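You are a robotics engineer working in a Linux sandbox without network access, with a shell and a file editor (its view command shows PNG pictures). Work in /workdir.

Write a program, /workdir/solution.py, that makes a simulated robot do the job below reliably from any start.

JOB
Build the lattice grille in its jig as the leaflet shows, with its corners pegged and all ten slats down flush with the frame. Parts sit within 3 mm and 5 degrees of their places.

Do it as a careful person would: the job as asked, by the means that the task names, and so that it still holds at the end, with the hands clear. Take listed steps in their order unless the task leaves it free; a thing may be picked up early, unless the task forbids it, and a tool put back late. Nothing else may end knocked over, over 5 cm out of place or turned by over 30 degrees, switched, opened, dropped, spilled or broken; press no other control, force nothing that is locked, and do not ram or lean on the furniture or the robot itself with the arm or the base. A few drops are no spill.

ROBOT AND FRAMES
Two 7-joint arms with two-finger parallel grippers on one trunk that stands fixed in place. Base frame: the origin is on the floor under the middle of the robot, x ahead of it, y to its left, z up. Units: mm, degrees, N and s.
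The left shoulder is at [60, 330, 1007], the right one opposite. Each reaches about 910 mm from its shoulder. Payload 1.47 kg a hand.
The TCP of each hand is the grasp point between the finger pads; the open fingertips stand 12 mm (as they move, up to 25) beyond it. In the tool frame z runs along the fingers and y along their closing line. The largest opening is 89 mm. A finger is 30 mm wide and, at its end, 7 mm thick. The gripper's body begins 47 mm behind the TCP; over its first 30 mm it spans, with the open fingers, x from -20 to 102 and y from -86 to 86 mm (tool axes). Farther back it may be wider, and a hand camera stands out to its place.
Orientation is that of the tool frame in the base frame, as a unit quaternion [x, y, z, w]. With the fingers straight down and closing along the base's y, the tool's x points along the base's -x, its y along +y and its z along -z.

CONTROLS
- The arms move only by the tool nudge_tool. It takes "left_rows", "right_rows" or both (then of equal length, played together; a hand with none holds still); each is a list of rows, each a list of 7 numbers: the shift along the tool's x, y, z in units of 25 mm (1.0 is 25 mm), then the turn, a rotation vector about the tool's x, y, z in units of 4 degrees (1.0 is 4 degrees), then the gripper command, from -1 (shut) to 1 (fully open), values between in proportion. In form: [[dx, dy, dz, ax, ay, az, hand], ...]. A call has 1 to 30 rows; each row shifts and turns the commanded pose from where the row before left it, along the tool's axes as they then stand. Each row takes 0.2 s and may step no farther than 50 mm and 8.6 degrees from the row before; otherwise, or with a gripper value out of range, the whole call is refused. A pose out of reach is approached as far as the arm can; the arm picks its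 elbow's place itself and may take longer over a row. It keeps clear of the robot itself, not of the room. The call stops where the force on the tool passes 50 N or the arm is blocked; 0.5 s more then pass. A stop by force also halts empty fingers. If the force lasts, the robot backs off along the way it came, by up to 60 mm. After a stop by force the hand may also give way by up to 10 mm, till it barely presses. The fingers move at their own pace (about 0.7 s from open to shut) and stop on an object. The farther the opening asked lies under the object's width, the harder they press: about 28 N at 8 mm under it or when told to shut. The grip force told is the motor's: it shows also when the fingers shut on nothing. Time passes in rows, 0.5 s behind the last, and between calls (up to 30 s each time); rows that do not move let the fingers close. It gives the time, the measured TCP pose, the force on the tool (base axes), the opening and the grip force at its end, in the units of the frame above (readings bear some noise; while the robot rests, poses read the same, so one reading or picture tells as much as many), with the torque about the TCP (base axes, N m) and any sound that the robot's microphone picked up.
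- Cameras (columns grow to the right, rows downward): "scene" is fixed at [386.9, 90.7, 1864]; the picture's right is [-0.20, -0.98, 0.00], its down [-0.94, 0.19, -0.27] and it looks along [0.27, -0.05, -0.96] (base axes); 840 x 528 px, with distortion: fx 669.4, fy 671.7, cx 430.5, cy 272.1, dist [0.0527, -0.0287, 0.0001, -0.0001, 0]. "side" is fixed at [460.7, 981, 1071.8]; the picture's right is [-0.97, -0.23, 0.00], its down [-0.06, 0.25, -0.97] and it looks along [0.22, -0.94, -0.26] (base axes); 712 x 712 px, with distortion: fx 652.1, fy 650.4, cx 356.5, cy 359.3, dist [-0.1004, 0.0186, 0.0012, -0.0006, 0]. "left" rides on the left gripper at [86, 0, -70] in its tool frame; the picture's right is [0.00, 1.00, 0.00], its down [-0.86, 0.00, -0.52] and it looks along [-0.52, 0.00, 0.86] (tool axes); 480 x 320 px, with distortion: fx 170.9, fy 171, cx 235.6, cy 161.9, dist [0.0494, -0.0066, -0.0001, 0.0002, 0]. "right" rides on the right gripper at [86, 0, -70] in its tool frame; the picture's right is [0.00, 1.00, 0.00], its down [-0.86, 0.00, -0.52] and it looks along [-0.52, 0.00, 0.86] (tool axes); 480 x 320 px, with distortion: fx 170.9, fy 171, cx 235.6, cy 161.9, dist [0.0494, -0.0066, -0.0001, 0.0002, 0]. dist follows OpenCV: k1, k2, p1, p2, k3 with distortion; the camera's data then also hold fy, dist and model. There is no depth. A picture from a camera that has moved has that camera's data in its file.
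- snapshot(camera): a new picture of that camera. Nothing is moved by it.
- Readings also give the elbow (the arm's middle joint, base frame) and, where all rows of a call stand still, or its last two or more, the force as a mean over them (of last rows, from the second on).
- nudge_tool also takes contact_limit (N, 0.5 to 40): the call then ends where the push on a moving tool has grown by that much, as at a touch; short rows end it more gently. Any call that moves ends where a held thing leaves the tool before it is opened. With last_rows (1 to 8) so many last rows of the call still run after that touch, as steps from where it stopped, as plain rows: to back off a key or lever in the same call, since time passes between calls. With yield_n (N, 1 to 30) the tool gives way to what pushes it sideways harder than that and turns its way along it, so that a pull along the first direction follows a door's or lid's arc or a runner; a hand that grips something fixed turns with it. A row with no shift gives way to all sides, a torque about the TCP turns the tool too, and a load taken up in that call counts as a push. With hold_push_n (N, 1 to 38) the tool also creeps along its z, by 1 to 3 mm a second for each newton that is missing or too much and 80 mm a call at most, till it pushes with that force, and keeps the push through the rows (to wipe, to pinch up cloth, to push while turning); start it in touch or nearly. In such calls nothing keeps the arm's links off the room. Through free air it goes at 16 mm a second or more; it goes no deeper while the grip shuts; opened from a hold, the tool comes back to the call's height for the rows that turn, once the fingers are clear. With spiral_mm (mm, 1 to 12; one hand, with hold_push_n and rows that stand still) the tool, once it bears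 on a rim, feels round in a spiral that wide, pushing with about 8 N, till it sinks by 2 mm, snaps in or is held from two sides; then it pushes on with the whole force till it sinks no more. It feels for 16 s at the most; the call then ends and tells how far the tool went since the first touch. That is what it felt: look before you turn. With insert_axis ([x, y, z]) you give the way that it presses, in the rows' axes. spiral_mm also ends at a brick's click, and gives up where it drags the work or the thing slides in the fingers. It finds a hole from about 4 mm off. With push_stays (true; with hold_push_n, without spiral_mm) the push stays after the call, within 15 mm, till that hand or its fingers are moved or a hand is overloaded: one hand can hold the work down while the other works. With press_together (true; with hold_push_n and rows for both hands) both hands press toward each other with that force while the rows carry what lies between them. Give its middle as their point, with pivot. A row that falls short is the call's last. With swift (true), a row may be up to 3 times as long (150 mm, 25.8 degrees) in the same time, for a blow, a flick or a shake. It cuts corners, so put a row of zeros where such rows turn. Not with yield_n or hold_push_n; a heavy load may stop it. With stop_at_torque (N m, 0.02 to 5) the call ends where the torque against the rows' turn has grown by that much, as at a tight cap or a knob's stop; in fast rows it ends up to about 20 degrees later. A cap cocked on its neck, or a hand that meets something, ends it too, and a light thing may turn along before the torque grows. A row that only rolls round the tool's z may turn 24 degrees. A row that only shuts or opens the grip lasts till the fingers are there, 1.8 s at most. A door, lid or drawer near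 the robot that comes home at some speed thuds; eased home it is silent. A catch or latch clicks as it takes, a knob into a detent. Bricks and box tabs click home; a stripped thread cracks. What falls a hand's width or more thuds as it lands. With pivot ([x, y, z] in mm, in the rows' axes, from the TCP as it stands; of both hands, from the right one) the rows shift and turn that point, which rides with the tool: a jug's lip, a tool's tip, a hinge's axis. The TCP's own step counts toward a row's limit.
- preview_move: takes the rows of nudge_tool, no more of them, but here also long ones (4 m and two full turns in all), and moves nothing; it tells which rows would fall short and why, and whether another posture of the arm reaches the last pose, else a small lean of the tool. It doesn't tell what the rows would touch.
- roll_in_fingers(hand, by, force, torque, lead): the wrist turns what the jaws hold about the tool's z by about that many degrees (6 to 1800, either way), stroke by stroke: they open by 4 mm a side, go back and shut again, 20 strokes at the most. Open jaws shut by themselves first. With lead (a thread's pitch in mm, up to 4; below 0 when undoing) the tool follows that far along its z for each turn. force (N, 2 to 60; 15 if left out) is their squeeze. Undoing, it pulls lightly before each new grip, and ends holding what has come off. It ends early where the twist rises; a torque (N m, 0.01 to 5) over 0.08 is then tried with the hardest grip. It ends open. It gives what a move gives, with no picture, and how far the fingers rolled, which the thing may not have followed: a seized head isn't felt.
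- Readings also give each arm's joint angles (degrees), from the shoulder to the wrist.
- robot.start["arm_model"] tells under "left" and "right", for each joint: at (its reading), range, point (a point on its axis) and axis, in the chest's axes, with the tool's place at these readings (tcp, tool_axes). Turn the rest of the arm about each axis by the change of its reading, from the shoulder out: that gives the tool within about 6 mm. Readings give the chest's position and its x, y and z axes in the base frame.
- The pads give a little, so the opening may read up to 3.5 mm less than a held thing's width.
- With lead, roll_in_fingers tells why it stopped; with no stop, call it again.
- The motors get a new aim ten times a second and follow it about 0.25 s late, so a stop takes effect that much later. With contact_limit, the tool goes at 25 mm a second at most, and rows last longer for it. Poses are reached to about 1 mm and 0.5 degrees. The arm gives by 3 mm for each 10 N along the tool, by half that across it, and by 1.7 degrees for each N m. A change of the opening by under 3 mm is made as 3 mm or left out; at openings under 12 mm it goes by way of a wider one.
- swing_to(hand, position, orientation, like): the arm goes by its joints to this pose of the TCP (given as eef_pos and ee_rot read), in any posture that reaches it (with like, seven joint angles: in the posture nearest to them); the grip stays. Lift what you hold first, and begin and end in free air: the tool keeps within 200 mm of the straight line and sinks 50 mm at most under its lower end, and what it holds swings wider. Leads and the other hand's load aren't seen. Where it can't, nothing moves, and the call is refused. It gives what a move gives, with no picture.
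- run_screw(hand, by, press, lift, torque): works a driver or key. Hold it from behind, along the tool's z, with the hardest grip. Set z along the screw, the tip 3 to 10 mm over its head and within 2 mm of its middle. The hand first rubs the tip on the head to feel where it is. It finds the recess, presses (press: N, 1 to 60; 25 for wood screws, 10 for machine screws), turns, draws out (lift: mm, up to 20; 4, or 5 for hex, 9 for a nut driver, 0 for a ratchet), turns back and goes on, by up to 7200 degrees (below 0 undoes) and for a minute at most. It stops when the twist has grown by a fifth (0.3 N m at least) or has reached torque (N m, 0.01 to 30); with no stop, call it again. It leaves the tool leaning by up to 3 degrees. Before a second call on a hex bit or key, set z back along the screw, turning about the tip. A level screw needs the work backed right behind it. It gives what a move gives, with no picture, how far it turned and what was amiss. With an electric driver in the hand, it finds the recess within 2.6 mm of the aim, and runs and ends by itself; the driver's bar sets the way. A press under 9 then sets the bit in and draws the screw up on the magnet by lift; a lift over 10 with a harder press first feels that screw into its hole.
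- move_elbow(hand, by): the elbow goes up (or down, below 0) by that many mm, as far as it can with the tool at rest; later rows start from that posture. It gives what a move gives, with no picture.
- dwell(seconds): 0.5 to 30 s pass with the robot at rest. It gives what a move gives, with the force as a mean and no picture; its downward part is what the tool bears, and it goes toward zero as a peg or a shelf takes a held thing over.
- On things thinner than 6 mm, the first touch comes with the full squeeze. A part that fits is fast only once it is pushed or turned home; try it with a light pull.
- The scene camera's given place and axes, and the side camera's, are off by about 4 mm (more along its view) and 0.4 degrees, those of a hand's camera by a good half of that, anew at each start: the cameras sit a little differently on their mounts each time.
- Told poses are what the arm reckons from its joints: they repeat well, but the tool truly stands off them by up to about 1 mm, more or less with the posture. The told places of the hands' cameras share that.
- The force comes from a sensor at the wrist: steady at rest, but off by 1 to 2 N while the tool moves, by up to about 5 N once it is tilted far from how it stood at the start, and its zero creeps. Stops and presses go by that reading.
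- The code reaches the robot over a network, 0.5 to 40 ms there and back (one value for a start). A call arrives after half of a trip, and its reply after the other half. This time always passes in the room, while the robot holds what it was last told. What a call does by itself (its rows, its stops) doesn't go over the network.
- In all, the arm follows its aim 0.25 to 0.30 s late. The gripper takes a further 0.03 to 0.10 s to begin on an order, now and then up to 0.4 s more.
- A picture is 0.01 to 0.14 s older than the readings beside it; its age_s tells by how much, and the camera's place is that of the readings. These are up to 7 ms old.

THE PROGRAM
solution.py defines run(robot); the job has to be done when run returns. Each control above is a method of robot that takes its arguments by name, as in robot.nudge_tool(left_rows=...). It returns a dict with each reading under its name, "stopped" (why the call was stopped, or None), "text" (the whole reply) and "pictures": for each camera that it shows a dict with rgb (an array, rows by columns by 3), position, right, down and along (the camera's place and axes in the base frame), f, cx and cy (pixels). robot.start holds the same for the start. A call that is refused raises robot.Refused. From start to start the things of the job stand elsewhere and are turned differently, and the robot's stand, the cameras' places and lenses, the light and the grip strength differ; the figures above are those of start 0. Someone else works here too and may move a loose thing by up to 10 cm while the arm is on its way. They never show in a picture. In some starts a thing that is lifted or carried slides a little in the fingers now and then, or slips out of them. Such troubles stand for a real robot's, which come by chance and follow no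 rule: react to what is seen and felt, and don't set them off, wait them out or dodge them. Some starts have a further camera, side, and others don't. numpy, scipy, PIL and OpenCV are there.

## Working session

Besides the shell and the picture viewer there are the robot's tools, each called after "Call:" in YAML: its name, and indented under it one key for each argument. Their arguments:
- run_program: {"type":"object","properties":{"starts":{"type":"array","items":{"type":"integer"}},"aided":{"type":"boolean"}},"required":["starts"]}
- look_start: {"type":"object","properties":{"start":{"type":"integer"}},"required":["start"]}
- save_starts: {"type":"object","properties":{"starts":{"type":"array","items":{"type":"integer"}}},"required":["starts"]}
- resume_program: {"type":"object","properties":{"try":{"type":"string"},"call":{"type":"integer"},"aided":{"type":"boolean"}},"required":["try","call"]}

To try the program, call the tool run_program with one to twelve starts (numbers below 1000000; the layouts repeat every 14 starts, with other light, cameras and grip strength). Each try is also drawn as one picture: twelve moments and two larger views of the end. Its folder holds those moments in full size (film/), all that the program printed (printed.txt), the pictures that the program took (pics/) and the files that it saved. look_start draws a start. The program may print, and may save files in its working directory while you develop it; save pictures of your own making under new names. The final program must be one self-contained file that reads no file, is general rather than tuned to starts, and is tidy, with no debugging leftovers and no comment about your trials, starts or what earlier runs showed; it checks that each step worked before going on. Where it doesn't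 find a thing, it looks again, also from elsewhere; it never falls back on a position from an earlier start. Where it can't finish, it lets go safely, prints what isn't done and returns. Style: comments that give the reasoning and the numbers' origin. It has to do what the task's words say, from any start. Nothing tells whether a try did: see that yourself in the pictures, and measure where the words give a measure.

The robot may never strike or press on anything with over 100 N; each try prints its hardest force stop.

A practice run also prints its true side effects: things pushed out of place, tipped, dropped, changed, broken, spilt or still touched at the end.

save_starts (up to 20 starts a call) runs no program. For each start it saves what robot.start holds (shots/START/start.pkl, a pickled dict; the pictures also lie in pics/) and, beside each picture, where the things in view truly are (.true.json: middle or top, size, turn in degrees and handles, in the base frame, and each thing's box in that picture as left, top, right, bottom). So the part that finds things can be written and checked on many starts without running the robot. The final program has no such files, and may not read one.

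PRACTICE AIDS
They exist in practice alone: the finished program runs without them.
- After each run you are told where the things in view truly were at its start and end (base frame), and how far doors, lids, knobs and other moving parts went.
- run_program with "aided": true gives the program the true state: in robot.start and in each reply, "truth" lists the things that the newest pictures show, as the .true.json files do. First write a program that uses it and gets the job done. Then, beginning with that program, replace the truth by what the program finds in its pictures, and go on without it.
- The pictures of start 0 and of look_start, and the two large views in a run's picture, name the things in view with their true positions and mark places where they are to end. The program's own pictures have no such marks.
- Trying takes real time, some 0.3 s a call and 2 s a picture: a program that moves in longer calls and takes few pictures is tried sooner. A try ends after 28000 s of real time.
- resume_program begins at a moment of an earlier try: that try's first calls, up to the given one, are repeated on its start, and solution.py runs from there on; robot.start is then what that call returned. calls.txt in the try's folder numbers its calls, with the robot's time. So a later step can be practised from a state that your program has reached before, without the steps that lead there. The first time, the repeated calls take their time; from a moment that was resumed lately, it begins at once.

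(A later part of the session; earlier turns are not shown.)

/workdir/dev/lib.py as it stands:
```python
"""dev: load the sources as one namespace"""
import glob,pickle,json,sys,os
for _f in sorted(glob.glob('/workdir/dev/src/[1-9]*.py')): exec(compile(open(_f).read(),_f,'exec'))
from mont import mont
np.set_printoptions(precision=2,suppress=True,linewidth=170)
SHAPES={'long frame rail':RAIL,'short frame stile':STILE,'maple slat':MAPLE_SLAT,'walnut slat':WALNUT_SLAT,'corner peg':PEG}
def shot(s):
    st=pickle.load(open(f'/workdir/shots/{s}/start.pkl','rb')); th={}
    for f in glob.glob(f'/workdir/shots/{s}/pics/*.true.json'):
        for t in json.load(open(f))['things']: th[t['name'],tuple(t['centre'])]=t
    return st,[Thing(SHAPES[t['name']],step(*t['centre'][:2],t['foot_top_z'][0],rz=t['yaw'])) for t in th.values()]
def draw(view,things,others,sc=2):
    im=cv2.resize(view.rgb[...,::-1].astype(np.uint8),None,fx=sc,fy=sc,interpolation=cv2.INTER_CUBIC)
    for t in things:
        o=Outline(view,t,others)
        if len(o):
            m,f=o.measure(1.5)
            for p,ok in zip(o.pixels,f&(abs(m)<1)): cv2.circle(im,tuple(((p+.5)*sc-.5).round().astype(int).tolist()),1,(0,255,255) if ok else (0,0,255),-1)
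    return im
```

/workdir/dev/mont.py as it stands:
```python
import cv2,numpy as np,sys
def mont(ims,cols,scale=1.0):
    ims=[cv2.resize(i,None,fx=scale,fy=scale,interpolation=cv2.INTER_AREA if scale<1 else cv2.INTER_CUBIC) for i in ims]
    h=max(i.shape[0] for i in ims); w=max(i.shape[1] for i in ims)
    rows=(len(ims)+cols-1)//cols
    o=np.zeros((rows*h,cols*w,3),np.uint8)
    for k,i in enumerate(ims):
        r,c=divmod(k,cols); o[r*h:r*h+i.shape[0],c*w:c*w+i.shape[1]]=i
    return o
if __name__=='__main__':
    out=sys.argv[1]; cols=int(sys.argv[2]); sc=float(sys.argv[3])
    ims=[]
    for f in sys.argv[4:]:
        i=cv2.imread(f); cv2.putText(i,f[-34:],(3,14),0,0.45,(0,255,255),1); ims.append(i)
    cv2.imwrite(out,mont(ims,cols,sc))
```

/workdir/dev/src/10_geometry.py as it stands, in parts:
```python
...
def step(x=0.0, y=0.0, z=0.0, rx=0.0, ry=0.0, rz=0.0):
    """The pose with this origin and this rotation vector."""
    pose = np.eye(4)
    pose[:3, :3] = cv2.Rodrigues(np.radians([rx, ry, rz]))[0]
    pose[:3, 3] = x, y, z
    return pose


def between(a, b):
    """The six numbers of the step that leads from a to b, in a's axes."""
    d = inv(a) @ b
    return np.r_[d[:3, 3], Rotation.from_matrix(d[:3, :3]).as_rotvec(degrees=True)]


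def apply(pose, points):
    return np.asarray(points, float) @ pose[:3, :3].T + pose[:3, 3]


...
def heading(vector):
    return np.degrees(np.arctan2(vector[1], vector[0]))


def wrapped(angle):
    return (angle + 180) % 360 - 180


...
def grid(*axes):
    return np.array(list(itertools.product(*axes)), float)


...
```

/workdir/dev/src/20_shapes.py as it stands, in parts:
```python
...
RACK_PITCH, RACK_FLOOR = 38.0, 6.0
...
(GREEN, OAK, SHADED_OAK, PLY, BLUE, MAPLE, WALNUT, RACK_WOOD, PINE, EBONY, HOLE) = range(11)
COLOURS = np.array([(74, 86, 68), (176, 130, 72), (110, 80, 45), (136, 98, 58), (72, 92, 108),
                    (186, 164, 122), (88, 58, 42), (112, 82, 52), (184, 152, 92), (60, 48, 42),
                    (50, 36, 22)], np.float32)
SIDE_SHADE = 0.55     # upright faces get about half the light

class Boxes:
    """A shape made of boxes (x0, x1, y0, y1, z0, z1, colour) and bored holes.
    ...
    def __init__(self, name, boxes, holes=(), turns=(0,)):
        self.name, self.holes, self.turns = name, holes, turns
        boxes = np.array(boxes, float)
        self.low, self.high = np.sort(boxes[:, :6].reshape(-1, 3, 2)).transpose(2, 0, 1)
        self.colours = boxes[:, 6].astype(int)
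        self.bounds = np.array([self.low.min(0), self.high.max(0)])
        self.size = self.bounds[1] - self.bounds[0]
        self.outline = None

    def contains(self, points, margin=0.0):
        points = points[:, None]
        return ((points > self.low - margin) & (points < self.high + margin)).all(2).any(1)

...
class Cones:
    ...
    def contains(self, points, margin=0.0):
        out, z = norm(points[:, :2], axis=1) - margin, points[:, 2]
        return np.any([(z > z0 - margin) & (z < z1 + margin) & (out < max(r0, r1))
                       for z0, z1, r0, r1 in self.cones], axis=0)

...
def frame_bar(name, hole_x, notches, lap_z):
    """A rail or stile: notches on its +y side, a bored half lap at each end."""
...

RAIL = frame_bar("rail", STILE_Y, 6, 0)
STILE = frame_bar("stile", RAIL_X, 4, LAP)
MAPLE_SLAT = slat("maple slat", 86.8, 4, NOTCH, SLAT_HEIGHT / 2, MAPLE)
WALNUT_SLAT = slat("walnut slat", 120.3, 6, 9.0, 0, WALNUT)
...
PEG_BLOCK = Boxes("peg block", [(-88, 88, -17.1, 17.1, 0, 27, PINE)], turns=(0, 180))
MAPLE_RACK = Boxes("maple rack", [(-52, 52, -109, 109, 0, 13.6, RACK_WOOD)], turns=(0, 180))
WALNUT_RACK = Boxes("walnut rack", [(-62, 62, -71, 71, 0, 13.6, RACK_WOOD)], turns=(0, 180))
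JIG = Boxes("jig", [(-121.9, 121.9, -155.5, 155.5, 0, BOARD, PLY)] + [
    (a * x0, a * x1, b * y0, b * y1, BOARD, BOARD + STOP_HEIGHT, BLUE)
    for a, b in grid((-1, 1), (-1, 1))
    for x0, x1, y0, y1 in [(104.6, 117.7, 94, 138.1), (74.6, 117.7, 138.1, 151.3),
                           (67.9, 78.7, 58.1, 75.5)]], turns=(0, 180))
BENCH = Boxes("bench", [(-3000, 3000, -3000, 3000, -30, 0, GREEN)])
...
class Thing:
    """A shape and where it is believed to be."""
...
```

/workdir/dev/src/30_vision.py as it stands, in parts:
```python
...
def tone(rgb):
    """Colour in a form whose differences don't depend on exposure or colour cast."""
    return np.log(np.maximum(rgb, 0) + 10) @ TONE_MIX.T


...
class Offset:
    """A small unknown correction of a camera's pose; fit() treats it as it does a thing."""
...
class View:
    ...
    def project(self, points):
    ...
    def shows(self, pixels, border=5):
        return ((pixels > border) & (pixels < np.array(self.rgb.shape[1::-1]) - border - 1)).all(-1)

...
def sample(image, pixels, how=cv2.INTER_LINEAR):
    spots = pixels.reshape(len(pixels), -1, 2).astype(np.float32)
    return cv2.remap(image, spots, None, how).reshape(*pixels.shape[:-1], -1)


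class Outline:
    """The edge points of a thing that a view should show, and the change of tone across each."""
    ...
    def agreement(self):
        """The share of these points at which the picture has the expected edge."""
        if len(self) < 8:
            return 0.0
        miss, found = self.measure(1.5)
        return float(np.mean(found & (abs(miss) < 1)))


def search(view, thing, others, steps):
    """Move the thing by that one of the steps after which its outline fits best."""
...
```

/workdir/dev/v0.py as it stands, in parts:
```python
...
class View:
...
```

View /workdir/dev/out/scenes.png

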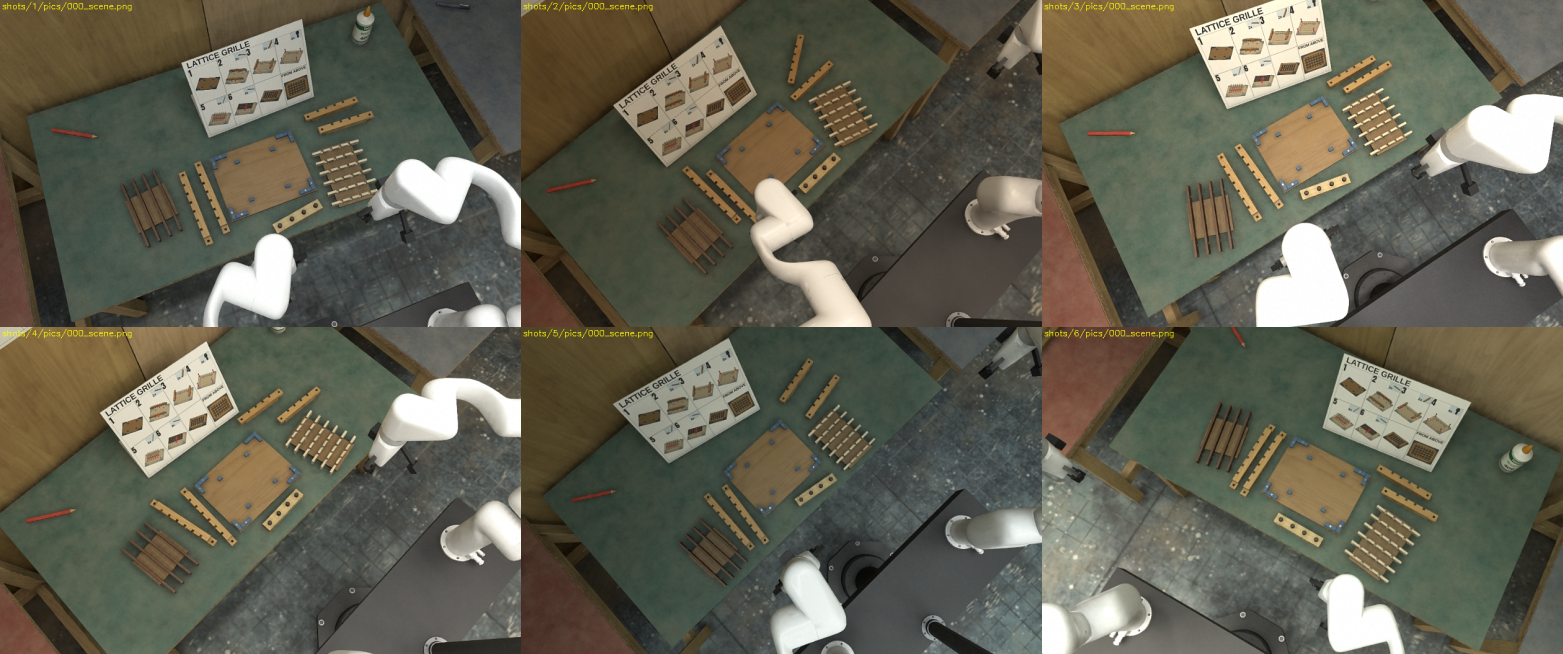

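```bash
cd /workdir/dev; cat > t1.py <<'E'
from lib import *
st,th=shot(0)
v=View(st['pictures']['scene'],Offset())
jig=Thing(JIG,step(734.9,20.1,740)); bench=Thing(BENCH,step(z=740))
fit([v],th+[jig],th+[jig,bench],{v.mount:[6,6,8,.5,.5,.5]},(6,4,2,1.5))
pts=np.c_[grid(np.arange(520,950,5),np.arange(-480,600,5))];pts=np.c_[pts,np.full(len(pts),740)]
T=lambda p:tone(sample(v.rgb,v.project(np.array(p,float))))
t=T(pts); med=np.median(t,0); g=np.median(t[t[:,1]<np.percentile(t[:,1],45)],0)
print('median',med,'green',g,g-med)
ref=tone(np.array([74,86,68.]))
back=lambda d:np.exp(np.linalg.solve(TONE_MIX,d+ref))-10
for n,d in dict(rail=(0.30,0.48,0.23),stile=(0.24,0.52,0.28),maple=(0.50,0.26,0.01),walnut=(-0.08,0.49,0.03),racks=(0.03,0.43,0.13),peg=(-0.05,0.26,-0.09)).items(): print(n,back(np.array(d)+med-g))
for n,p in dict(ply=apply(jig.pose,grid(row(9,12),row(9,25),[8.8])),blue=apply(jig.pose,[(a*111,b*y,18.2) for a in(-1,1) for b in(-1,1) for y in(105,115,130)]),
  pine=[(576+dx,-29+dy,767) for dx in(-6,0,6) for dy in(0,46,-46)]).items():
    d=np.median(T(p),0)-g; print(n,d,back(d))
E
python t1.py; sed -n 1,200p v0.py | grep -n "def views" -A12
```

```text
median [3.13 0.   0.21] green [ 3.11 -0.06  0.2 ] [-0.02 -0.06 -0.01]
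rail [162.6  130.87  80.09]
stile [152.72 119.53  68.79]
maple [190.57 177.83 139.67]
walnut [86.47 68.25 51.12]
racks [102.59  84.81  57.01]
peg [79.48 73.8  63.8 ]
ply [0.17 0.52 0.21] [127.99 103.76  65.29]
blue [ 0.07 -0.16 -0.3 ] [ 71.5   92.86 103.37]
pine [0.44 0.4  0.19] [182.65 161.16 104.65]
89:def views(run):
90-    L=pickle.load(open(f'/workdir/runs/{run}/log.pkl','rb')); out=[]
91-    for t,r in L:
92-        if t.startswith('snap'):
93-            c,p=list(r['pictures'].items())[0]; v=View(p,c); v.gap=r.get(c+'_finger_gap',0); v.r=r; out.append(v)
94-    return out
```

```bash
cd /workdir/dev; python - <<'E'
import re
p='src/20_shapes.py'; s=open(p).read()
a=s.index('COLOURS = np.array'); b=s.index('SIDE_SHADE')
s=s[:a]+'''COLOURS = np.array([(74, 86, 68), (158, 125, 74), (100, 78, 45), (128, 104, 65), (72, 93, 103),
                    (190, 178, 140), (86, 68, 51), (103, 85, 57), (183, 161, 105), (74, 68, 58),
                    (50, 36, 22)], np.float32)
'''+s[b:]
open(p,'w').write(s)
E
cat > src/40_survey.py <<'E'

# ---------------------------------------------------------------------------
# Finding things anywhere on the bench in the scene camera's picture
# ---------------------------------------------------------------------------

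CELL = 2.0            # mm; about a pixel of the scene camera
MAP_X, MAP_Y = np.arange(470, 1080, CELL), np.arange(-600, 700, CELL)   # all the arms can reach
FLAT = np.array([1, 1, 0, 0, 0, 1])    # the steps that a thing lying on the bench can make


def likeness(view, colour, height):
    """A map of the bench from above: how much the level at this height looks like the colour."""
    pixels = view.project(grid(MAP_X, MAP_Y, [height])).reshape(len(MAP_X), len(MAP_Y), 2)
    tones = tone(sample(view.rgb, pixels))
    # The green top fills most of the map and serves as the grey card.
    seen = tones[view.shows(pixels)]
    green = np.median(seen[seen[:, 1] < np.percentile(seen[:, 1], 45)], axis=0)
    miss = tones - green - (tone(COLOURS[colour]) - tone(COLOURS[GREEN]))
    return np.exp(-dot(miss, miss) / (2 * 0.13 ** 2)).astype(np.float32)


def candidates(view, thing, others, count):
    """The best few poses, shifted and turned on the bench, at which the thing's top shows."""
    stance = step(*-thing.pose[:2, 3], 0) @ thing.pose
    stance = step(rz=-heading(stance[:3, 0])) @ stance
    corners = Thing(thing.shape, stance).corners()
    top, radius = corners[:, 2].max(), norm(corners[:, :2], axis=1).max()
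    like = likeness(view, thing.shape.colours[-1], top)
    eye = view.pose[:3, 3]
    for other in others:
        shadow = other.corners()
        if shadow[:, 2].max() > top - 8:
            shadow = eye + (shadow - eye) * (top - eye[2]) / (shadow[:, 2:] - eye[2])
            cells = (shadow[:, 1::-1] - [MAP_Y[0], MAP_X[0]]) / CELL
            cv2.fillConvexPoly(like, cv2.convexHull(cells.round().astype(np.int32)), 0)
    ticks = row(2 * int(radius / CELL) + 13, CELL)
    face = thing.shape.contains(apply(inv(stance), grid(ticks, ticks, [top - 5])))
    face = face.reshape(len(ticks), -1).astype(np.float32)
    rim = cv2.dilate(face, np.ones((11, 11))) - face
    # The colour should fill the face and end at its rim.
    pattern, yaws = face / face.sum() - rim / rim.sum(), range(0, 180, 2)
    best, best_yaw = np.full(like.shape, -1.0), np.zeros(like.shape)
    for yaw in yaws:
        turn = cv2.getRotationMatrix2D((len(ticks) // 2,) * 2, yaw, 1)
        score = cv2.filter2D(like, -1, cv2.warpAffine(pattern, turn, pattern.shape),
                             borderType=cv2.BORDER_CONSTANT)
        best_yaw[score > best], best = yaw, np.maximum(score, best)
    for _ in range(count):
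        i, j = np.unravel_index(best.argmax(), best.shape)
        pose = step(MAP_X[i], MAP_Y[j], rz=best_yaw[i, j])
        yield pose @ stance, best[i, j]
        cells = (apply(pose, corners * 1.5)[:, 1::-1] - [MAP_Y[0], MAP_X[0]]) / CELL
        cv2.fillConvexPoly(best, cv2.convexHull(cells.round().astype(np.int32)), -1)

E
cat > t2.py <<'E'
from lib import *
import time
for s in range(20):
    st,th=shot(s)
    v=View(st['pictures']['scene'],Offset())
    t0=time.process_time()
    world=[]; line=f'{s:2d}'
    for shape,z,n in (JIG,0,1),(MAPLE_SLAT,6,6),(RAIL,0,2),(PEG_BLOCK,0,1),(STILE,0,2),(WALNUT_SLAT,6,4):
        c=list(candidates(v,Thing(shape,step(z=740+z)),world,n+1))
        line+=' |'+shape.name[:3]
        for k,(p,sc) in enumerate(c):
            d=min([norm(t.pose[:2,3]-p[:2,3]) for t in th if t.shape is shape] or [0])
            line+=' %.2f(%d)'%(sc,d) if k<n else ' /%.2f'%sc
        world+=[Thing(shape,p) for p,_ in c[:n]]
    print(line.replace('0.','.'),'%.1f'%(time.process_time()-t0))
E
python t2.py
```

```text
 0 |jig .65(0) /.19 |map .84(9) .84(9) .83(10) .82(10) .81(10) .71(8) /.30 |rai .72(10) .65(10) /.56 |peg .69(0) /.13 |sti .63(8) .59(10) /.19 |wal .66(11) .64(10) .63(12) .62(10) /.20 5.7
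 1 |jig .56(0) /.19 |map .79(10) .79(11) .78(11) .78(11) .74(11) .68(11) /.33 |rai .61(9) .58(544) /.57 |peg .69(0) /.31 |sti .66(12) .57(523) /.26 |wal .56(9) .53(9) .53(6) .52(6) /.21 5.6
 2 |jig .46(0) /.19 |map .81(13) .79(13) .78(11) .77(14) .76(12) .76(11) /.36 |rai .67(10) .62(9) /.59 |peg .70(0) /.14 |sti .68(13) .61(14) /.19 |wal .47(9) .42(8) .42(9) .40(10) /.22 5.7
 3 |jig .54(0) /.19 |map .81(5) .78(6) .78(5) .77(5) .76(5) .69(6) /.38 |rai .62(3) .58(538) /.58 |peg .66(0) /.33 |sti .66(7) .58(519) /.25 |wal .60(4) .55(4) .51(4) .47(4) /.21 5.6
 4 |jig .64(0) /.20 |map .78(4) .77(2) .77(3) .76(4) .75(4) .72(2) /.29 |rai .69(5) .65(4) /.55 |peg .65(0) /.14 |sti .63(3) .59(4) /.22 |wal .56(2) .53(2) .52(4) .51(5) /.25 5.7
 5 |jig .48(0) /.18 |map .78(8) .77(10) .77(8) .77(9) .77(8) .75(8) /.43 |rai .59(7) .57(538) /.54 |peg .68(0) /.31 |sti .62(12) .55(548) /.24 |wal .52(8) .47(10) .45(5) .43(7) /.23 5.8
 6 |jig .46(0) /.18 |map .80(13) .78(13) .78(12) .75(14) .73(13) .73(12) /.38 |rai .59(499) .56(527) /.54 |peg .58(0) /.32 |sti .57(536) .52(489) /.24 |wal .60(11) .56(8) .56(9) .55(6) /.19 5.7
 7 |jig .51(0) /.19 |map .80(6) .78(7) .78(7) .77(6) .77(6) .76(6) /.40 |rai .67(2) .60(2) /.58 |peg .70(0) /.18 |sti .67(7) .66(8) /.21 |wal .56(1) .53(1) .52(5) .51(2) /.24 5.8
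 8 |jig .56(0) /.19 |map .78(5) .76(4) .74(5) .74(3) .66(4) .63(5) /.36 |rai .63(6) .62(6) /.58 |peg .64(0) /.20 |sti .67(1) .63(2) /.22 |wal .61(5) .56(7) .55(6) .55(7) /.19 5.6
 9 |jig .64(0) /.20 |map .80(10) .79(11) .76(11) .76(11) .75(11) .70(12) /.33 |rai .72(9) .68(8) /.57 |peg .68(0) /.13 |sti .65(11) .59(11) /.21 |wal .52(7) .51(8) .51(10) .51(9) /.30 5.6
10 |jig .49(0) /.17 |map .77(14) .76(14) .75(15) .73(15) .72(14) .69(13) /.35 |rai .73(13) .70(14) /.56 |peg .69(0) /.23 |sti .64(17) .57(17) /.23 |wal .68(13) .60(17) .58(9) .54(15) /.23 5.6
11 |jig .64(0) /.19 |map .83(15) .81(15) .81(14) .79(15) .79(15) .75(16) /.34 |rai .71(11) .60(507) /.58 |peg .71(0) /.21 |sti .62(469) .57(14) /.32 |wal .56(10) .55(10) .55(11) .54(10) /.21 5.7
12 |jig .55(0) /.19 |map .82(4) .82(5) .81(4) .81(5) .80(4) .79(4) /.40 |rai .65(2) .61(513) /.58 |peg .70(0) /.33 |sti .66(7) .60(518) /.24 |wal .70(3) .64(3) .63(4) .59(4) /.22 5.6
13 |jig .57(0) /.19 |map .83(12) .81(12) .81(12) .80(13) .79(13) .77(13) /.33 |rai .67(11) .62(11) /.59 |peg .68(0) /.21 |sti .68(14) .66(14) /.24 |wal .61(12) .43(40) .42(47) .42(43) /.24 5.6
14 |jig .50(0) /.18 |map .84(9) .82(9) .81(9) .80(10) .79(9) .76(10) /.33 |rai .57(537) .55(459) /.53 |peg .67(0) /.37 |sti .56(504) .54(434) /.24 |wal .57(11) .53(10) .50(10) .49(10) /.21 5.5
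15 |jig .49(0) /.18 |map .75(9) .74(8) .74(8) .74(9) .69(8) .68(8) /.42 |rai .58(538) .55(545) /.53 |peg .64(0) /.35 |sti .57(595) .56(531) /.23 |wal .47(9) .46(8) .45(7) .44(5) /.21 5.5
16 |jig .65(0) /.20 |map .78(15) .77(15) .75(15) .66(16) .45(14) .41(14) /.32 |rai .73(16) .73(17) /.58 |peg .72(0) /.13 |sti .66(15) .60(16) /.20 |wal .65(15) .63(19) .62(16) .53(24) /.20 5.6
17 |jig .52(0) /.18 |map .82(5) .80(5) .76(5) .76(6) .75(4) .72(5) /.35 |rai .72(5) .71(5) /.55 |peg .68(0) /.13 |sti .64(7) .62(6) /.20 |wal .57(2) .51(8) .50(8) .41(2) /.23 5.7
18 |jig .52(0) /.18 |map .78(18) .78(17) .77(17) .76(17) .75(18) .74(17) /.41 |rai .71(22) .65(20) /.58 |peg .68(0) /.14 |sti .66(17) .61(18) /.22 |wal .69(22) .65(21) .64(21) .61(21) /.24 5.7
19 |jig .45(0) /.16 |map .75(4) .71(4) .67(4) .62(4) .59(5) .58(4) /.36 |rai .62(3) .58(545) /.55 |peg .59(0) /.25 |sti .58(3) .57(548) /.20 |wal .51(8) .47(6) .44(7) .40(5) /.22 5.5
```

```bash
cd /workdir/dev; python - <<'E'
p='src/40_survey.py'; s=open(p).read()
s=s.replace('''    # The colour should fill the face and end at its rim.
    pattern, yaws = face / face.sum() - rim / rim.sum(), range(0, 180, 2)
''','''    # The colour should fill the face and stop at its rim. The ends count
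    # most, as they alone tell a rail from a stile.
    face, rim = (part * (1 + 6 * (ticks[:, None] / radius) ** 4) for part in (face, rim))
    pattern = (face / face.sum() - rim / rim.sum()).astype(np.float32)
''').replace("for yaw in yaws:","for yaw in range(0, 180, 3):")
s+='''
def find(view, thing, others):
    """Look for the thing all over the bench, others left aside. True if it was found."""
    trials = []
    for pose, score in candidates(view, thing, others, 3):
        for turn in (0,) if 180 in thing.shape.turns else (0, 180):
            trial = Thing(thing.shape, pose @ step(rz=turn))
            search(view, trial, others, grid(row(9, 1.5), row(5, 1.5), [0], [0], [0], row(5, 0.8)))
            fit([view], [trial], others, {trial: 3 * FLAT})
            trials.append((score + Outline(view, trial, others).agreement(), trial.pose))
    print('   ', thing.shape.name, np.array([t[0] for t in trials])) if VERBOSE else 0  #DEV
    worth, pose = max(trials, key=lambda trial: trial[0])
    thing.worth = [t[0] for t in trials] #DEV
    if worth > 0.8:
        thing.pose = pose
    return worth > 0.8

VERBOSE = False  #DEV
'''
open(p,'w').write(s)
E
cat > t2.py <<'E'
from lib import *
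import time
for s in range(20):
    st,th=shot(s)
    v=View(st['pictures']['scene'],Offset())
    t0=time.process_time()
    world=[Thing(BENCH,step(z=740))]; line=f'{s:2d}'
    for shape,z,n in (JIG,0,1),(MAPLE_SLAT,6,6),(PEG_BLOCK,0,1),(RAIL,0,2),(STILE,0,2),(WALNUT_SLAT,6,4):
        line+=' |'+shape.name[:3]; ws=[];ds=[];ex=''
        for k in range(n):
            t=Thing(shape,step(z=740+z)); ok=find(v,t,world); p=t.pose
            c=[q for q in th if q.shape is shape]
            ws.append(max(t.worth))
            if c:
                q=min(c,key=lambda q:norm(q.pose[:2,3]-p[:2,3])); ds.append(norm(q.pose[:2,3]-p[:2,3]))
                if shape in(RAIL,STILE):
                    i=int(np.argmax(t.worth)); ex+=' %d°/%.2f'%(abs(wrapped(heading(q.pose[:,0])-heading(p[:,0]))),t.worth[i]-t.worth[i^1])
            world.append(t)
        t=Thing(shape,step(z=740+z)); find(v,t,world)
        line+=' %.2f/%.2f'%(min(ws),max(t.worth))+('(%d-%d)'%(min(ds),max(ds)) if ds else '')+ex
    print(line.replace('0.','.'),'%.0f'%(time.process_time()-t0))
E
python t2.py
```

```text
 0 |jig 1.60/.18 |map 1.44/.50(8-10) |peg 1.67/.86 |rai 1.57/1.20(10-10) 0°/.19 0°/.19 |sti 1.64/.35(10-11) 0°/.16 0°/.10 |wal 1.50/.84(11-12) 18
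 1 |jig 1.54/.17 |map 1.30/.87(10-12) |peg 1.67/1.08 |rai 1.53/1.26(9-10) 0°/.18 0°/.24 |sti 1.63/.51(12-12) 0°/.14 0°/.11 |wal 1.06/.32(9-10) 18
 2 |jig 1.31/.06 |map 1.48/1.28(11-12) |peg 1.68/1.04 |rai 1.45/1.29(9-10) 0°/.25 0°/.30 |sti 1.59/.38(12-13) 0°/.15 0°/.17 |wal .95/.82(8-9) 18
 3 |jig 1.51/.06 |map 1.33/1.32(5-6) |peg 1.64/1.05 |rai 1.51/1.26(4-5) 0°/.15 0°/.15 |sti 1.60/.41(6-7) 0°/.12 0°/.14 |wal 1.26/.76(4-4) 19
 4 |jig 1.64/.12 |map 1.41/.77(3-4) |peg 1.63/1.06 |rai 1.60/1.21(3-4) 0°/.32 0°/.29 |sti 1.59/.39(4-4) 0°/.11 0°/.08 |wal 1.00/.81(3-4) 19
 5 |jig 1.42/.21 |map 1.52/1.37(9-9) |peg 1.67/1.14 |rai 1.50/1.28(8-8) 0°/.13 0°/.12 |sti 1.62/.40(10-11) 0°/.12 0°/.15 |wal .99/.28(8-10) 18
 6 |jig 1.46/.15 |map 1.44/1.33(12-13) |peg 1.56/.70 |rai 1.21/1.15(492-525) 89°/.14 91°/.12 |sti 1.36/.44(492-535) 91°/.08 90°/.05 |wal 1.33/.79(9-10) 18
 7 |jig 1.41/.11 |map 1.33/1.17(6-7) |peg 1.65/1.06 |rai 1.27/1.26(3-477) 0°/.18 88°/.10 |sti 1.51/.38(8-477) 0°/.16 87°/.11 |wal 1.08/.78(1-1) 18
 8 |jig 1.31/.05 |map 1.24/1.20(4-6) |peg 1.62/.98 |rai 1.52/1.22(4-5) 0°/.19 0°/.23 |sti 1.60/.41(3-3) 0°/.15 0°/.15 |wal 1.40/.42(6-7) 18
 9 |jig 1.61/.08 |map 1.45/.55(11-11) |peg 1.65/.98 |rai 1.58/1.16(8-8) 0°/.17 0°/.16 |sti 1.56/.41(11-11) 0°/.10 0°/.11 |wal 1.14/.83(7-8) 19
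10 |jig 1.46/.24 |map 1.41/1.34(13-15) |peg 1.67/1.00 |rai 1.65/1.30(13-14) 0°/.16 0°/.13 |sti 1.59/.44(14-15) 0°/.15 0°/.14 |wal 1.37/.83(12-13) 19
11 |jig 1.54/.15 |map 1.50/.55(14-15) |peg 1.70/.99 |rai 1.41/1.27(10-35) 0°/.18 0°/.14 |sti 1.57/.52(15-15) 0°/.13 0°/.15 |wal 1.15/.43(9-11) 19
12 |jig 1.44/.21 |map 1.49/1.20(4-5) |peg 1.67/1.14 |rai 1.52/1.25(1-2) 0°/.23 0°/.20 |sti 1.62/.35(5-5) 0°/.13 0°/.17 |wal 1.39/.77(1-2) 18
13 |jig 1.56/.17 |map 1.43/.81(12-13) |peg 1.66/.68 |rai 1.45/1.24(11-12) 0°/.13 0°/.16 |sti 1.59/.40(13-14) 0°/.16 0°/.14 |wal .80/.80(11-778) 19
14 |jig 1.41/.25 |map 1.45/1.27(9-10) |peg 1.65/1.22 |rai 1.25/1.20(11-454) 103°/.13 0°/.26 |sti 1.40/.40(10-502) 0°/.08 88°/.04 |wal 1.05/.44(12-13) 18
15 |jig 1.46/.14 |map 1.35/1.32(8-10) |peg 1.64/1.15 |rai 1.49/1.24(7-7) 0°/.28 0°/.29 |sti 1.60/.43(10-11) 0°/.13 0°/.08 |wal 1.05/1.05(6-8) 18
16 |jig 1.64/.11 |map .80/.77(14-16) |peg 1.72/.62 |rai 1.64/1.25(16-16) 0°/.15 0°/.15 |sti 1.58/.36(16-17) 0°/.16 0°/.13 |wal 1.09/.73(16-16) 19
17 |jig 1.48/.07 |map 1.40/1.14(4-6) |peg 1.65/1.06 |rai 1.63/1.24(5-5) 0°/.22 0°/.30 |sti 1.57/.38(6-7) 0°/.13 0°/.11 |wal .97/.33(4-5) 20
18 |jig 1.48/.10 |map 1.43/.58(17-18) |peg 1.62/.67 |rai 1.57/1.17(21-22) 0°/.16 0°/.13 |sti 1.62/.40(17-18) 0°/.13 0°/.12 |wal 1.22/.67(22-23) 19
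19 |jig 1.39/.06 |map 1.29/.48(3-4) |peg 1.55/1.05 |rai 1.54/1.20(3-3) 0°/.11 0°/.23 |sti 1.53/.38(5-5) 0°/.12 0°/.11 |wal .95/.40(2-4) 19
```

```bash
cd /workdir/dev; python - <<'E'
p='src/20_shapes.py'; s=open(p).read()
s=s.replace('''        boxes = np.array(boxes, float)
        self.low,''','''        self.boxes = boxes = np.array(boxes, float)
        self.low,''')
s=s.replace('''RAIL = frame_bar(''','''def loaded(rack, part, count):
    """A rack with its slats as one shape: the row is easier to find than any one of them."""
    slats = [part.boxes + [0, 0, y, y, RACK_FLOOR, RACK_FLOOR, 0] for y in row(count, RACK_PITCH)]
    return Boxes(rack.name, np.vstack([rack.boxes] + slats), turns=rack.turns)


RAIL = frame_bar(''',1)
open(p,'w').write(s)
p='src/40_survey.py'; s=open(p).read()
s=s.replace('''    face = thing.shape.contains(apply(inv(stance), grid(ticks, ticks, [top - 5])))
''','''    level = top - (18 if thing.shape is RAIL else 5)    # a rail's low laps look like its top
    face = thing.shape.contains(apply(inv(stance), grid(ticks, ticks, [level])))
''')
open(p,'w').write(s)
E
cat > t2.py <<'E'
from lib import *
import time
for s in range(20):
    st,th=shot(s)
    v=View(st['pictures']['scene'],Offset())
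    t0=time.process_time()
    world=[Thing(BENCH,step(z=740))]; line=f'{s:2d}'
    for shape,z,n in (JIG,0,1),(loaded(MAPLE_RACK,MAPLE_SLAT,6),0,1),(loaded(WALNUT_RACK,WALNUT_SLAT,4),0,1),(PEG_BLOCK,0,1),(RAIL,0,2),(STILE,0,2):
        line+=' |'+shape.name[:3]; ws=[];ds=[];ex=''
        for k in range(n):
            t=Thing(shape,step(z=740+z)); ok=find(v,t,world); p=t.pose
            c=[q for q in th if q.shape is shape]
            ws.append(max(t.worth))
            if 'rack' in shape.name:
                ds.append(norm(np.mean([q.pose[:2,3] for q in th if q.shape.name[:3]==shape.name[:3]],0)-p[:2,3]))
            if c:
                q=min(c,key=lambda q:norm(q.pose[:2,3]-p[:2,3])); ds.append(norm(q.pose[:2,3]-p[:2,3]))
                if shape in(RAIL,STILE):
                    i=int(np.argmax(t.worth)); ex+=' %d°/%.2f'%(abs(wrapped(heading(q.pose[:,0])-heading(p[:,0]))),t.worth[i]-t.worth[i^1])
            world.append(t)
        t=Thing(shape,step(z=740+z)); find(v,t,world)
        line+=' %.2f/%.2f'%(min(ws),max(t.worth))+('(%d-%d)'%(min(ds),max(ds)) if ds else '')+ex
    print(line.replace('0.','.'),'%.0f'%(time.process_time()-t0))
E
python t2.py
```

```text
 0 |jig 1.60/.18 |map 1.50/.19(9-9) |wal 1.59/.16(11-11) |peg 1.67/.86 |rai 1.51/1.04(10-10) 0°/.19 0°/.18 |sti 1.64/.35(10-11) 0°/.16 0°/.10 14
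 1 |jig 1.54/.17 |map 1.56/.21(11-11) |wal 1.44/.30(9-9) |peg 1.67/1.08 |rai 1.54/1.09(9-10) 0°/.18 0°/.24 |sti 1.63/.51(12-12) 0°/.14 0°/.11 14
 2 |jig 1.31/.06 |map 1.58/.21(12-12) |wal 1.32/.14(8-8) |peg 1.68/1.04 |rai 1.28/1.06(9-10) 0°/.25 0°/.30 |sti 1.59/.38(12-13) 0°/.15 0°/.17 14
 3 |jig 1.51/.06 |map 1.42/.20(6-6) |wal 1.46/.17(4-4) |peg 1.64/1.05 |rai 1.45/1.06(4-5) 0°/.15 0°/.15 |sti 1.60/.41(6-7) 0°/.12 0°/.14 14
 4 |jig 1.64/.12 |map 1.44/.18(3-3) |wal 1.27/.33(3-3) |peg 1.63/1.06 |rai 1.56/1.07(3-4) 0°/.32 0°/.29 |sti 1.59/.39(4-4) 0°/.11 0°/.08 14
 5 |jig 1.42/.21 |map 1.48/.21(9-9) |wal 1.43/.12(8-8) |peg 1.67/1.14 |rai 1.46/1.09(8-8) 0°/.12 0°/.13 |sti 1.62/.40(10-11) 0°/.12 0°/.15 13
 6 |jig 1.46/.15 |map 1.48/.28(12-12) |wal 1.50/.19(9-9) |peg 1.56/.70 |rai 1.47/1.10(9-10) 0°/.14 0°/.15 |sti 1.60/.44(12-13) 0°/.14 0°/.16 14
 7 |jig 1.41/.11 |map 1.37/.29(6-6) |wal 1.37/.34(1-1) |peg 1.65/1.06 |rai 1.51/1.08(3-3) 0°/.18 0°/.18 |sti 1.58/.37(7-8) 0°/.16 0°/.11 14
 8 |jig 1.31/.05 |map 1.44/.23(5-5) |wal 1.48/.18(6-6) |peg 1.62/.98 |rai 1.48/1.07(5-5) 0°/.18 0°/.23 |sti 1.60/.41(3-3) 0°/.15 0°/.15 14
 9 |jig 1.61/.08 |map 1.52/.19(11-11) |wal 1.41/.31(8-8) |peg 1.65/.98 |rai 1.55/1.03(8-8) 0°/.17 0°/.16 |sti 1.56/.41(11-11) 0°/.10 0°/.11 14
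10 |jig 1.46/.24 |map 1.47/.23(14-14) |wal 1.56/.20(13-13) |peg 1.67/1.00 |rai 1.56/1.10(13-14) 0°/.16 0°/.13 |sti 1.59/.44(14-15) 0°/.15 0°/.14 14
11 |jig 1.54/.15 |map 1.53/.20(15-15) |wal 1.51/.28(10-10) |peg 1.70/.99 |rai 1.61/1.06(10-11) 0°/.18 0°/.17 |sti 1.57/.52(15-15) 0°/.13 0°/.15 13
12 |jig 1.44/.21 |map 1.47/.24(5-5) |wal 1.59/.15(1-1) |peg 1.67/1.14 |rai 1.49/1.06(1-2) 0°/.23 0°/.20 |sti 1.62/.35(5-5) 0°/.13 0°/.17 14
13 |jig 1.56/.17 |map 1.50/.18(13-13) |wal 1.08/.31(12-12) |peg 1.66/.68 |rai 1.09/1.07(11-33) 0°/.13 0°/.12 |sti 1.59/.40(13-14) 0°/.16 0°/.14 14
14 |jig 1.41/.25 |map 1.46/.19(9-9) |wal 1.46/.14(12-12) |peg 1.65/1.22 |rai 1.45/1.06(11-11) 0°/.15 0°/.26 |sti 1.61/.40(10-12) 0°/.13 0°/.08 14
15 |jig 1.46/.14 |map 1.50/.21(9-9) |wal 1.37/.21(7-7) |peg 1.64/1.15 |rai 1.52/1.07(7-7) 0°/.28 0°/.29 |sti 1.60/.43(10-11) 0°/.13 0°/.08 14
16 |jig 1.64/.11 |map 1.25/.21(15-15) |wal 1.37/.14(16-16) |peg 1.72/.62 |rai 1.55/1.08(16-16) 0°/.15 0°/.15 |sti 1.58/.36(16-17) 0°/.16 0°/.13 14
17 |jig 1.48/.07 |map 1.41/.18(5-5) |wal 1.42/.16(5-5) |peg 1.65/1.06 |rai 1.52/1.04(5-5) 0°/.30 0°/.22 |sti 1.57/.38(6-7) 0°/.13 0°/.11 14
18 |jig 1.48/.10 |map 1.44/.22(18-18) |wal 1.48/.29(23-23) |peg 1.62/.67 |rai 1.53/1.07(21-22) 0°/.16 0°/.13 |sti 1.62/.40(17-18) 0°/.13 0°/.12 14
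19 |jig 1.39/.06 |map 1.30/.19(3-3) |wal 1.31/.16(3-3) |peg 1.55/1.05 |rai 1.50/1.03(3-3) 0°/.23 0°/.11 |sti 1.53/.38(5-5) 0°/.12 0°/.11 14
```

```bash
cd /workdir/dev; cat > t3.py <<'E'
from lib import *
for s in range(0,20,3):
    st,th=shot(s)
    p=st['pictures']['left']; v=View(p,Offset()); T=step(*st['left_eef_pos']); T[:3,:3]=Rotation.from_quat(st['left_ee_rot']).as_matrix()
    print(s,st['chest position'],st['chest axes'][0],between(T,v.told),list(st['pictures']))
m=st['arm_model']['left']; print(m if len(str(m))<1500 else str(m)[:1500])
E
python t3.py; python rect.py
```

```text
0 [-0.0, -0.0, 1006.9] [1.0, -0.0004, 0.0] [ 85.5    0.3  -70.   -24.41 -24.35  87.57] ['scene', 'right', 'left', 'side']
3 [-0.0, -0.0, 1007.1] [1.0, -0.0004, 0.0] [ 85.3   -0.1  -70.   -24.36 -24.38  87.64] ['scene', 'right', 'left', 'side']
6 [0.2, -0.0, 1007.1] [1.0, -0.0004, 0.0] [ 85.5   -0.2  -70.2  -24.47 -24.39  87.5 ] ['scene', 'right', 'left', 'side']
9 [0.3, 0.2, 1007.2] [1.0, -0.0004, 0.0] [ 85.7    0.33 -70.1  -24.36 -24.42  87.56] ['scene', 'right', 'left', 'side']
12 [-0.1, 0.0, 1006.9] [1.0, -0.0004, 0.0] [ 85.56  -0.41 -70.37 -24.28 -24.43  87.6 ] ['scene', 'right', 'left', 'side']
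15 [-0.1, -0.0, 1006.9] [1.0, -0.0004, 0.0] [ 86.     0.1  -70.1  -24.41 -24.35  87.57] ['scene', 'right', 'left', 'side']
18 [0.0, -0.1, 1006.9] [1.0, -0.0004, 0.0] [ 85.7    0.24 -70.1  -24.32 -24.51  87.61] ['scene', 'right', 'left', 'side']
{'at': [-53.26, -15.43, 8.12, 119.94, 2.21, 75.27, 134.01], 'range': [[-175.0, 175.0], [-116.0, 118.0], [-175.0, 175.0], [-3.0, 181.0], [-175.0, 175.0], [-95.0, 178.0], [-175.0, 175.0]], 'point': [[60.0, 330.0, 0.0], [60.0, 330.0, 0.0], [13.4, 267.5, 282.4], [49.3, 303.2, 296.3], [295.3, 553.6, 284.6], [295.3, 553.6, 284.6], [348.1, 608.4, 187.7]], 'axis': [[0.0, 0.0, -1.0], [-0.8014, 0.5981, 0.0], [0.1591, 0.2132, -0.964], [-0.7119, 0.7013, 0.0376], [-0.6721, -0.6959, 0.2529], [-0.7192, 0.6948, 0.0003], [-0.0007, -0.0012, 1.0]], 'slides': [False, False, False, False, False, False, False], 'tcp': [348.2, 608.5, 37.9], 'tool_axes': [[-1.0, -0.0001, -0.0007], [-0.0001, 1.0, 0.0012], [0.0007, 0.0012, -1.0]]}
```

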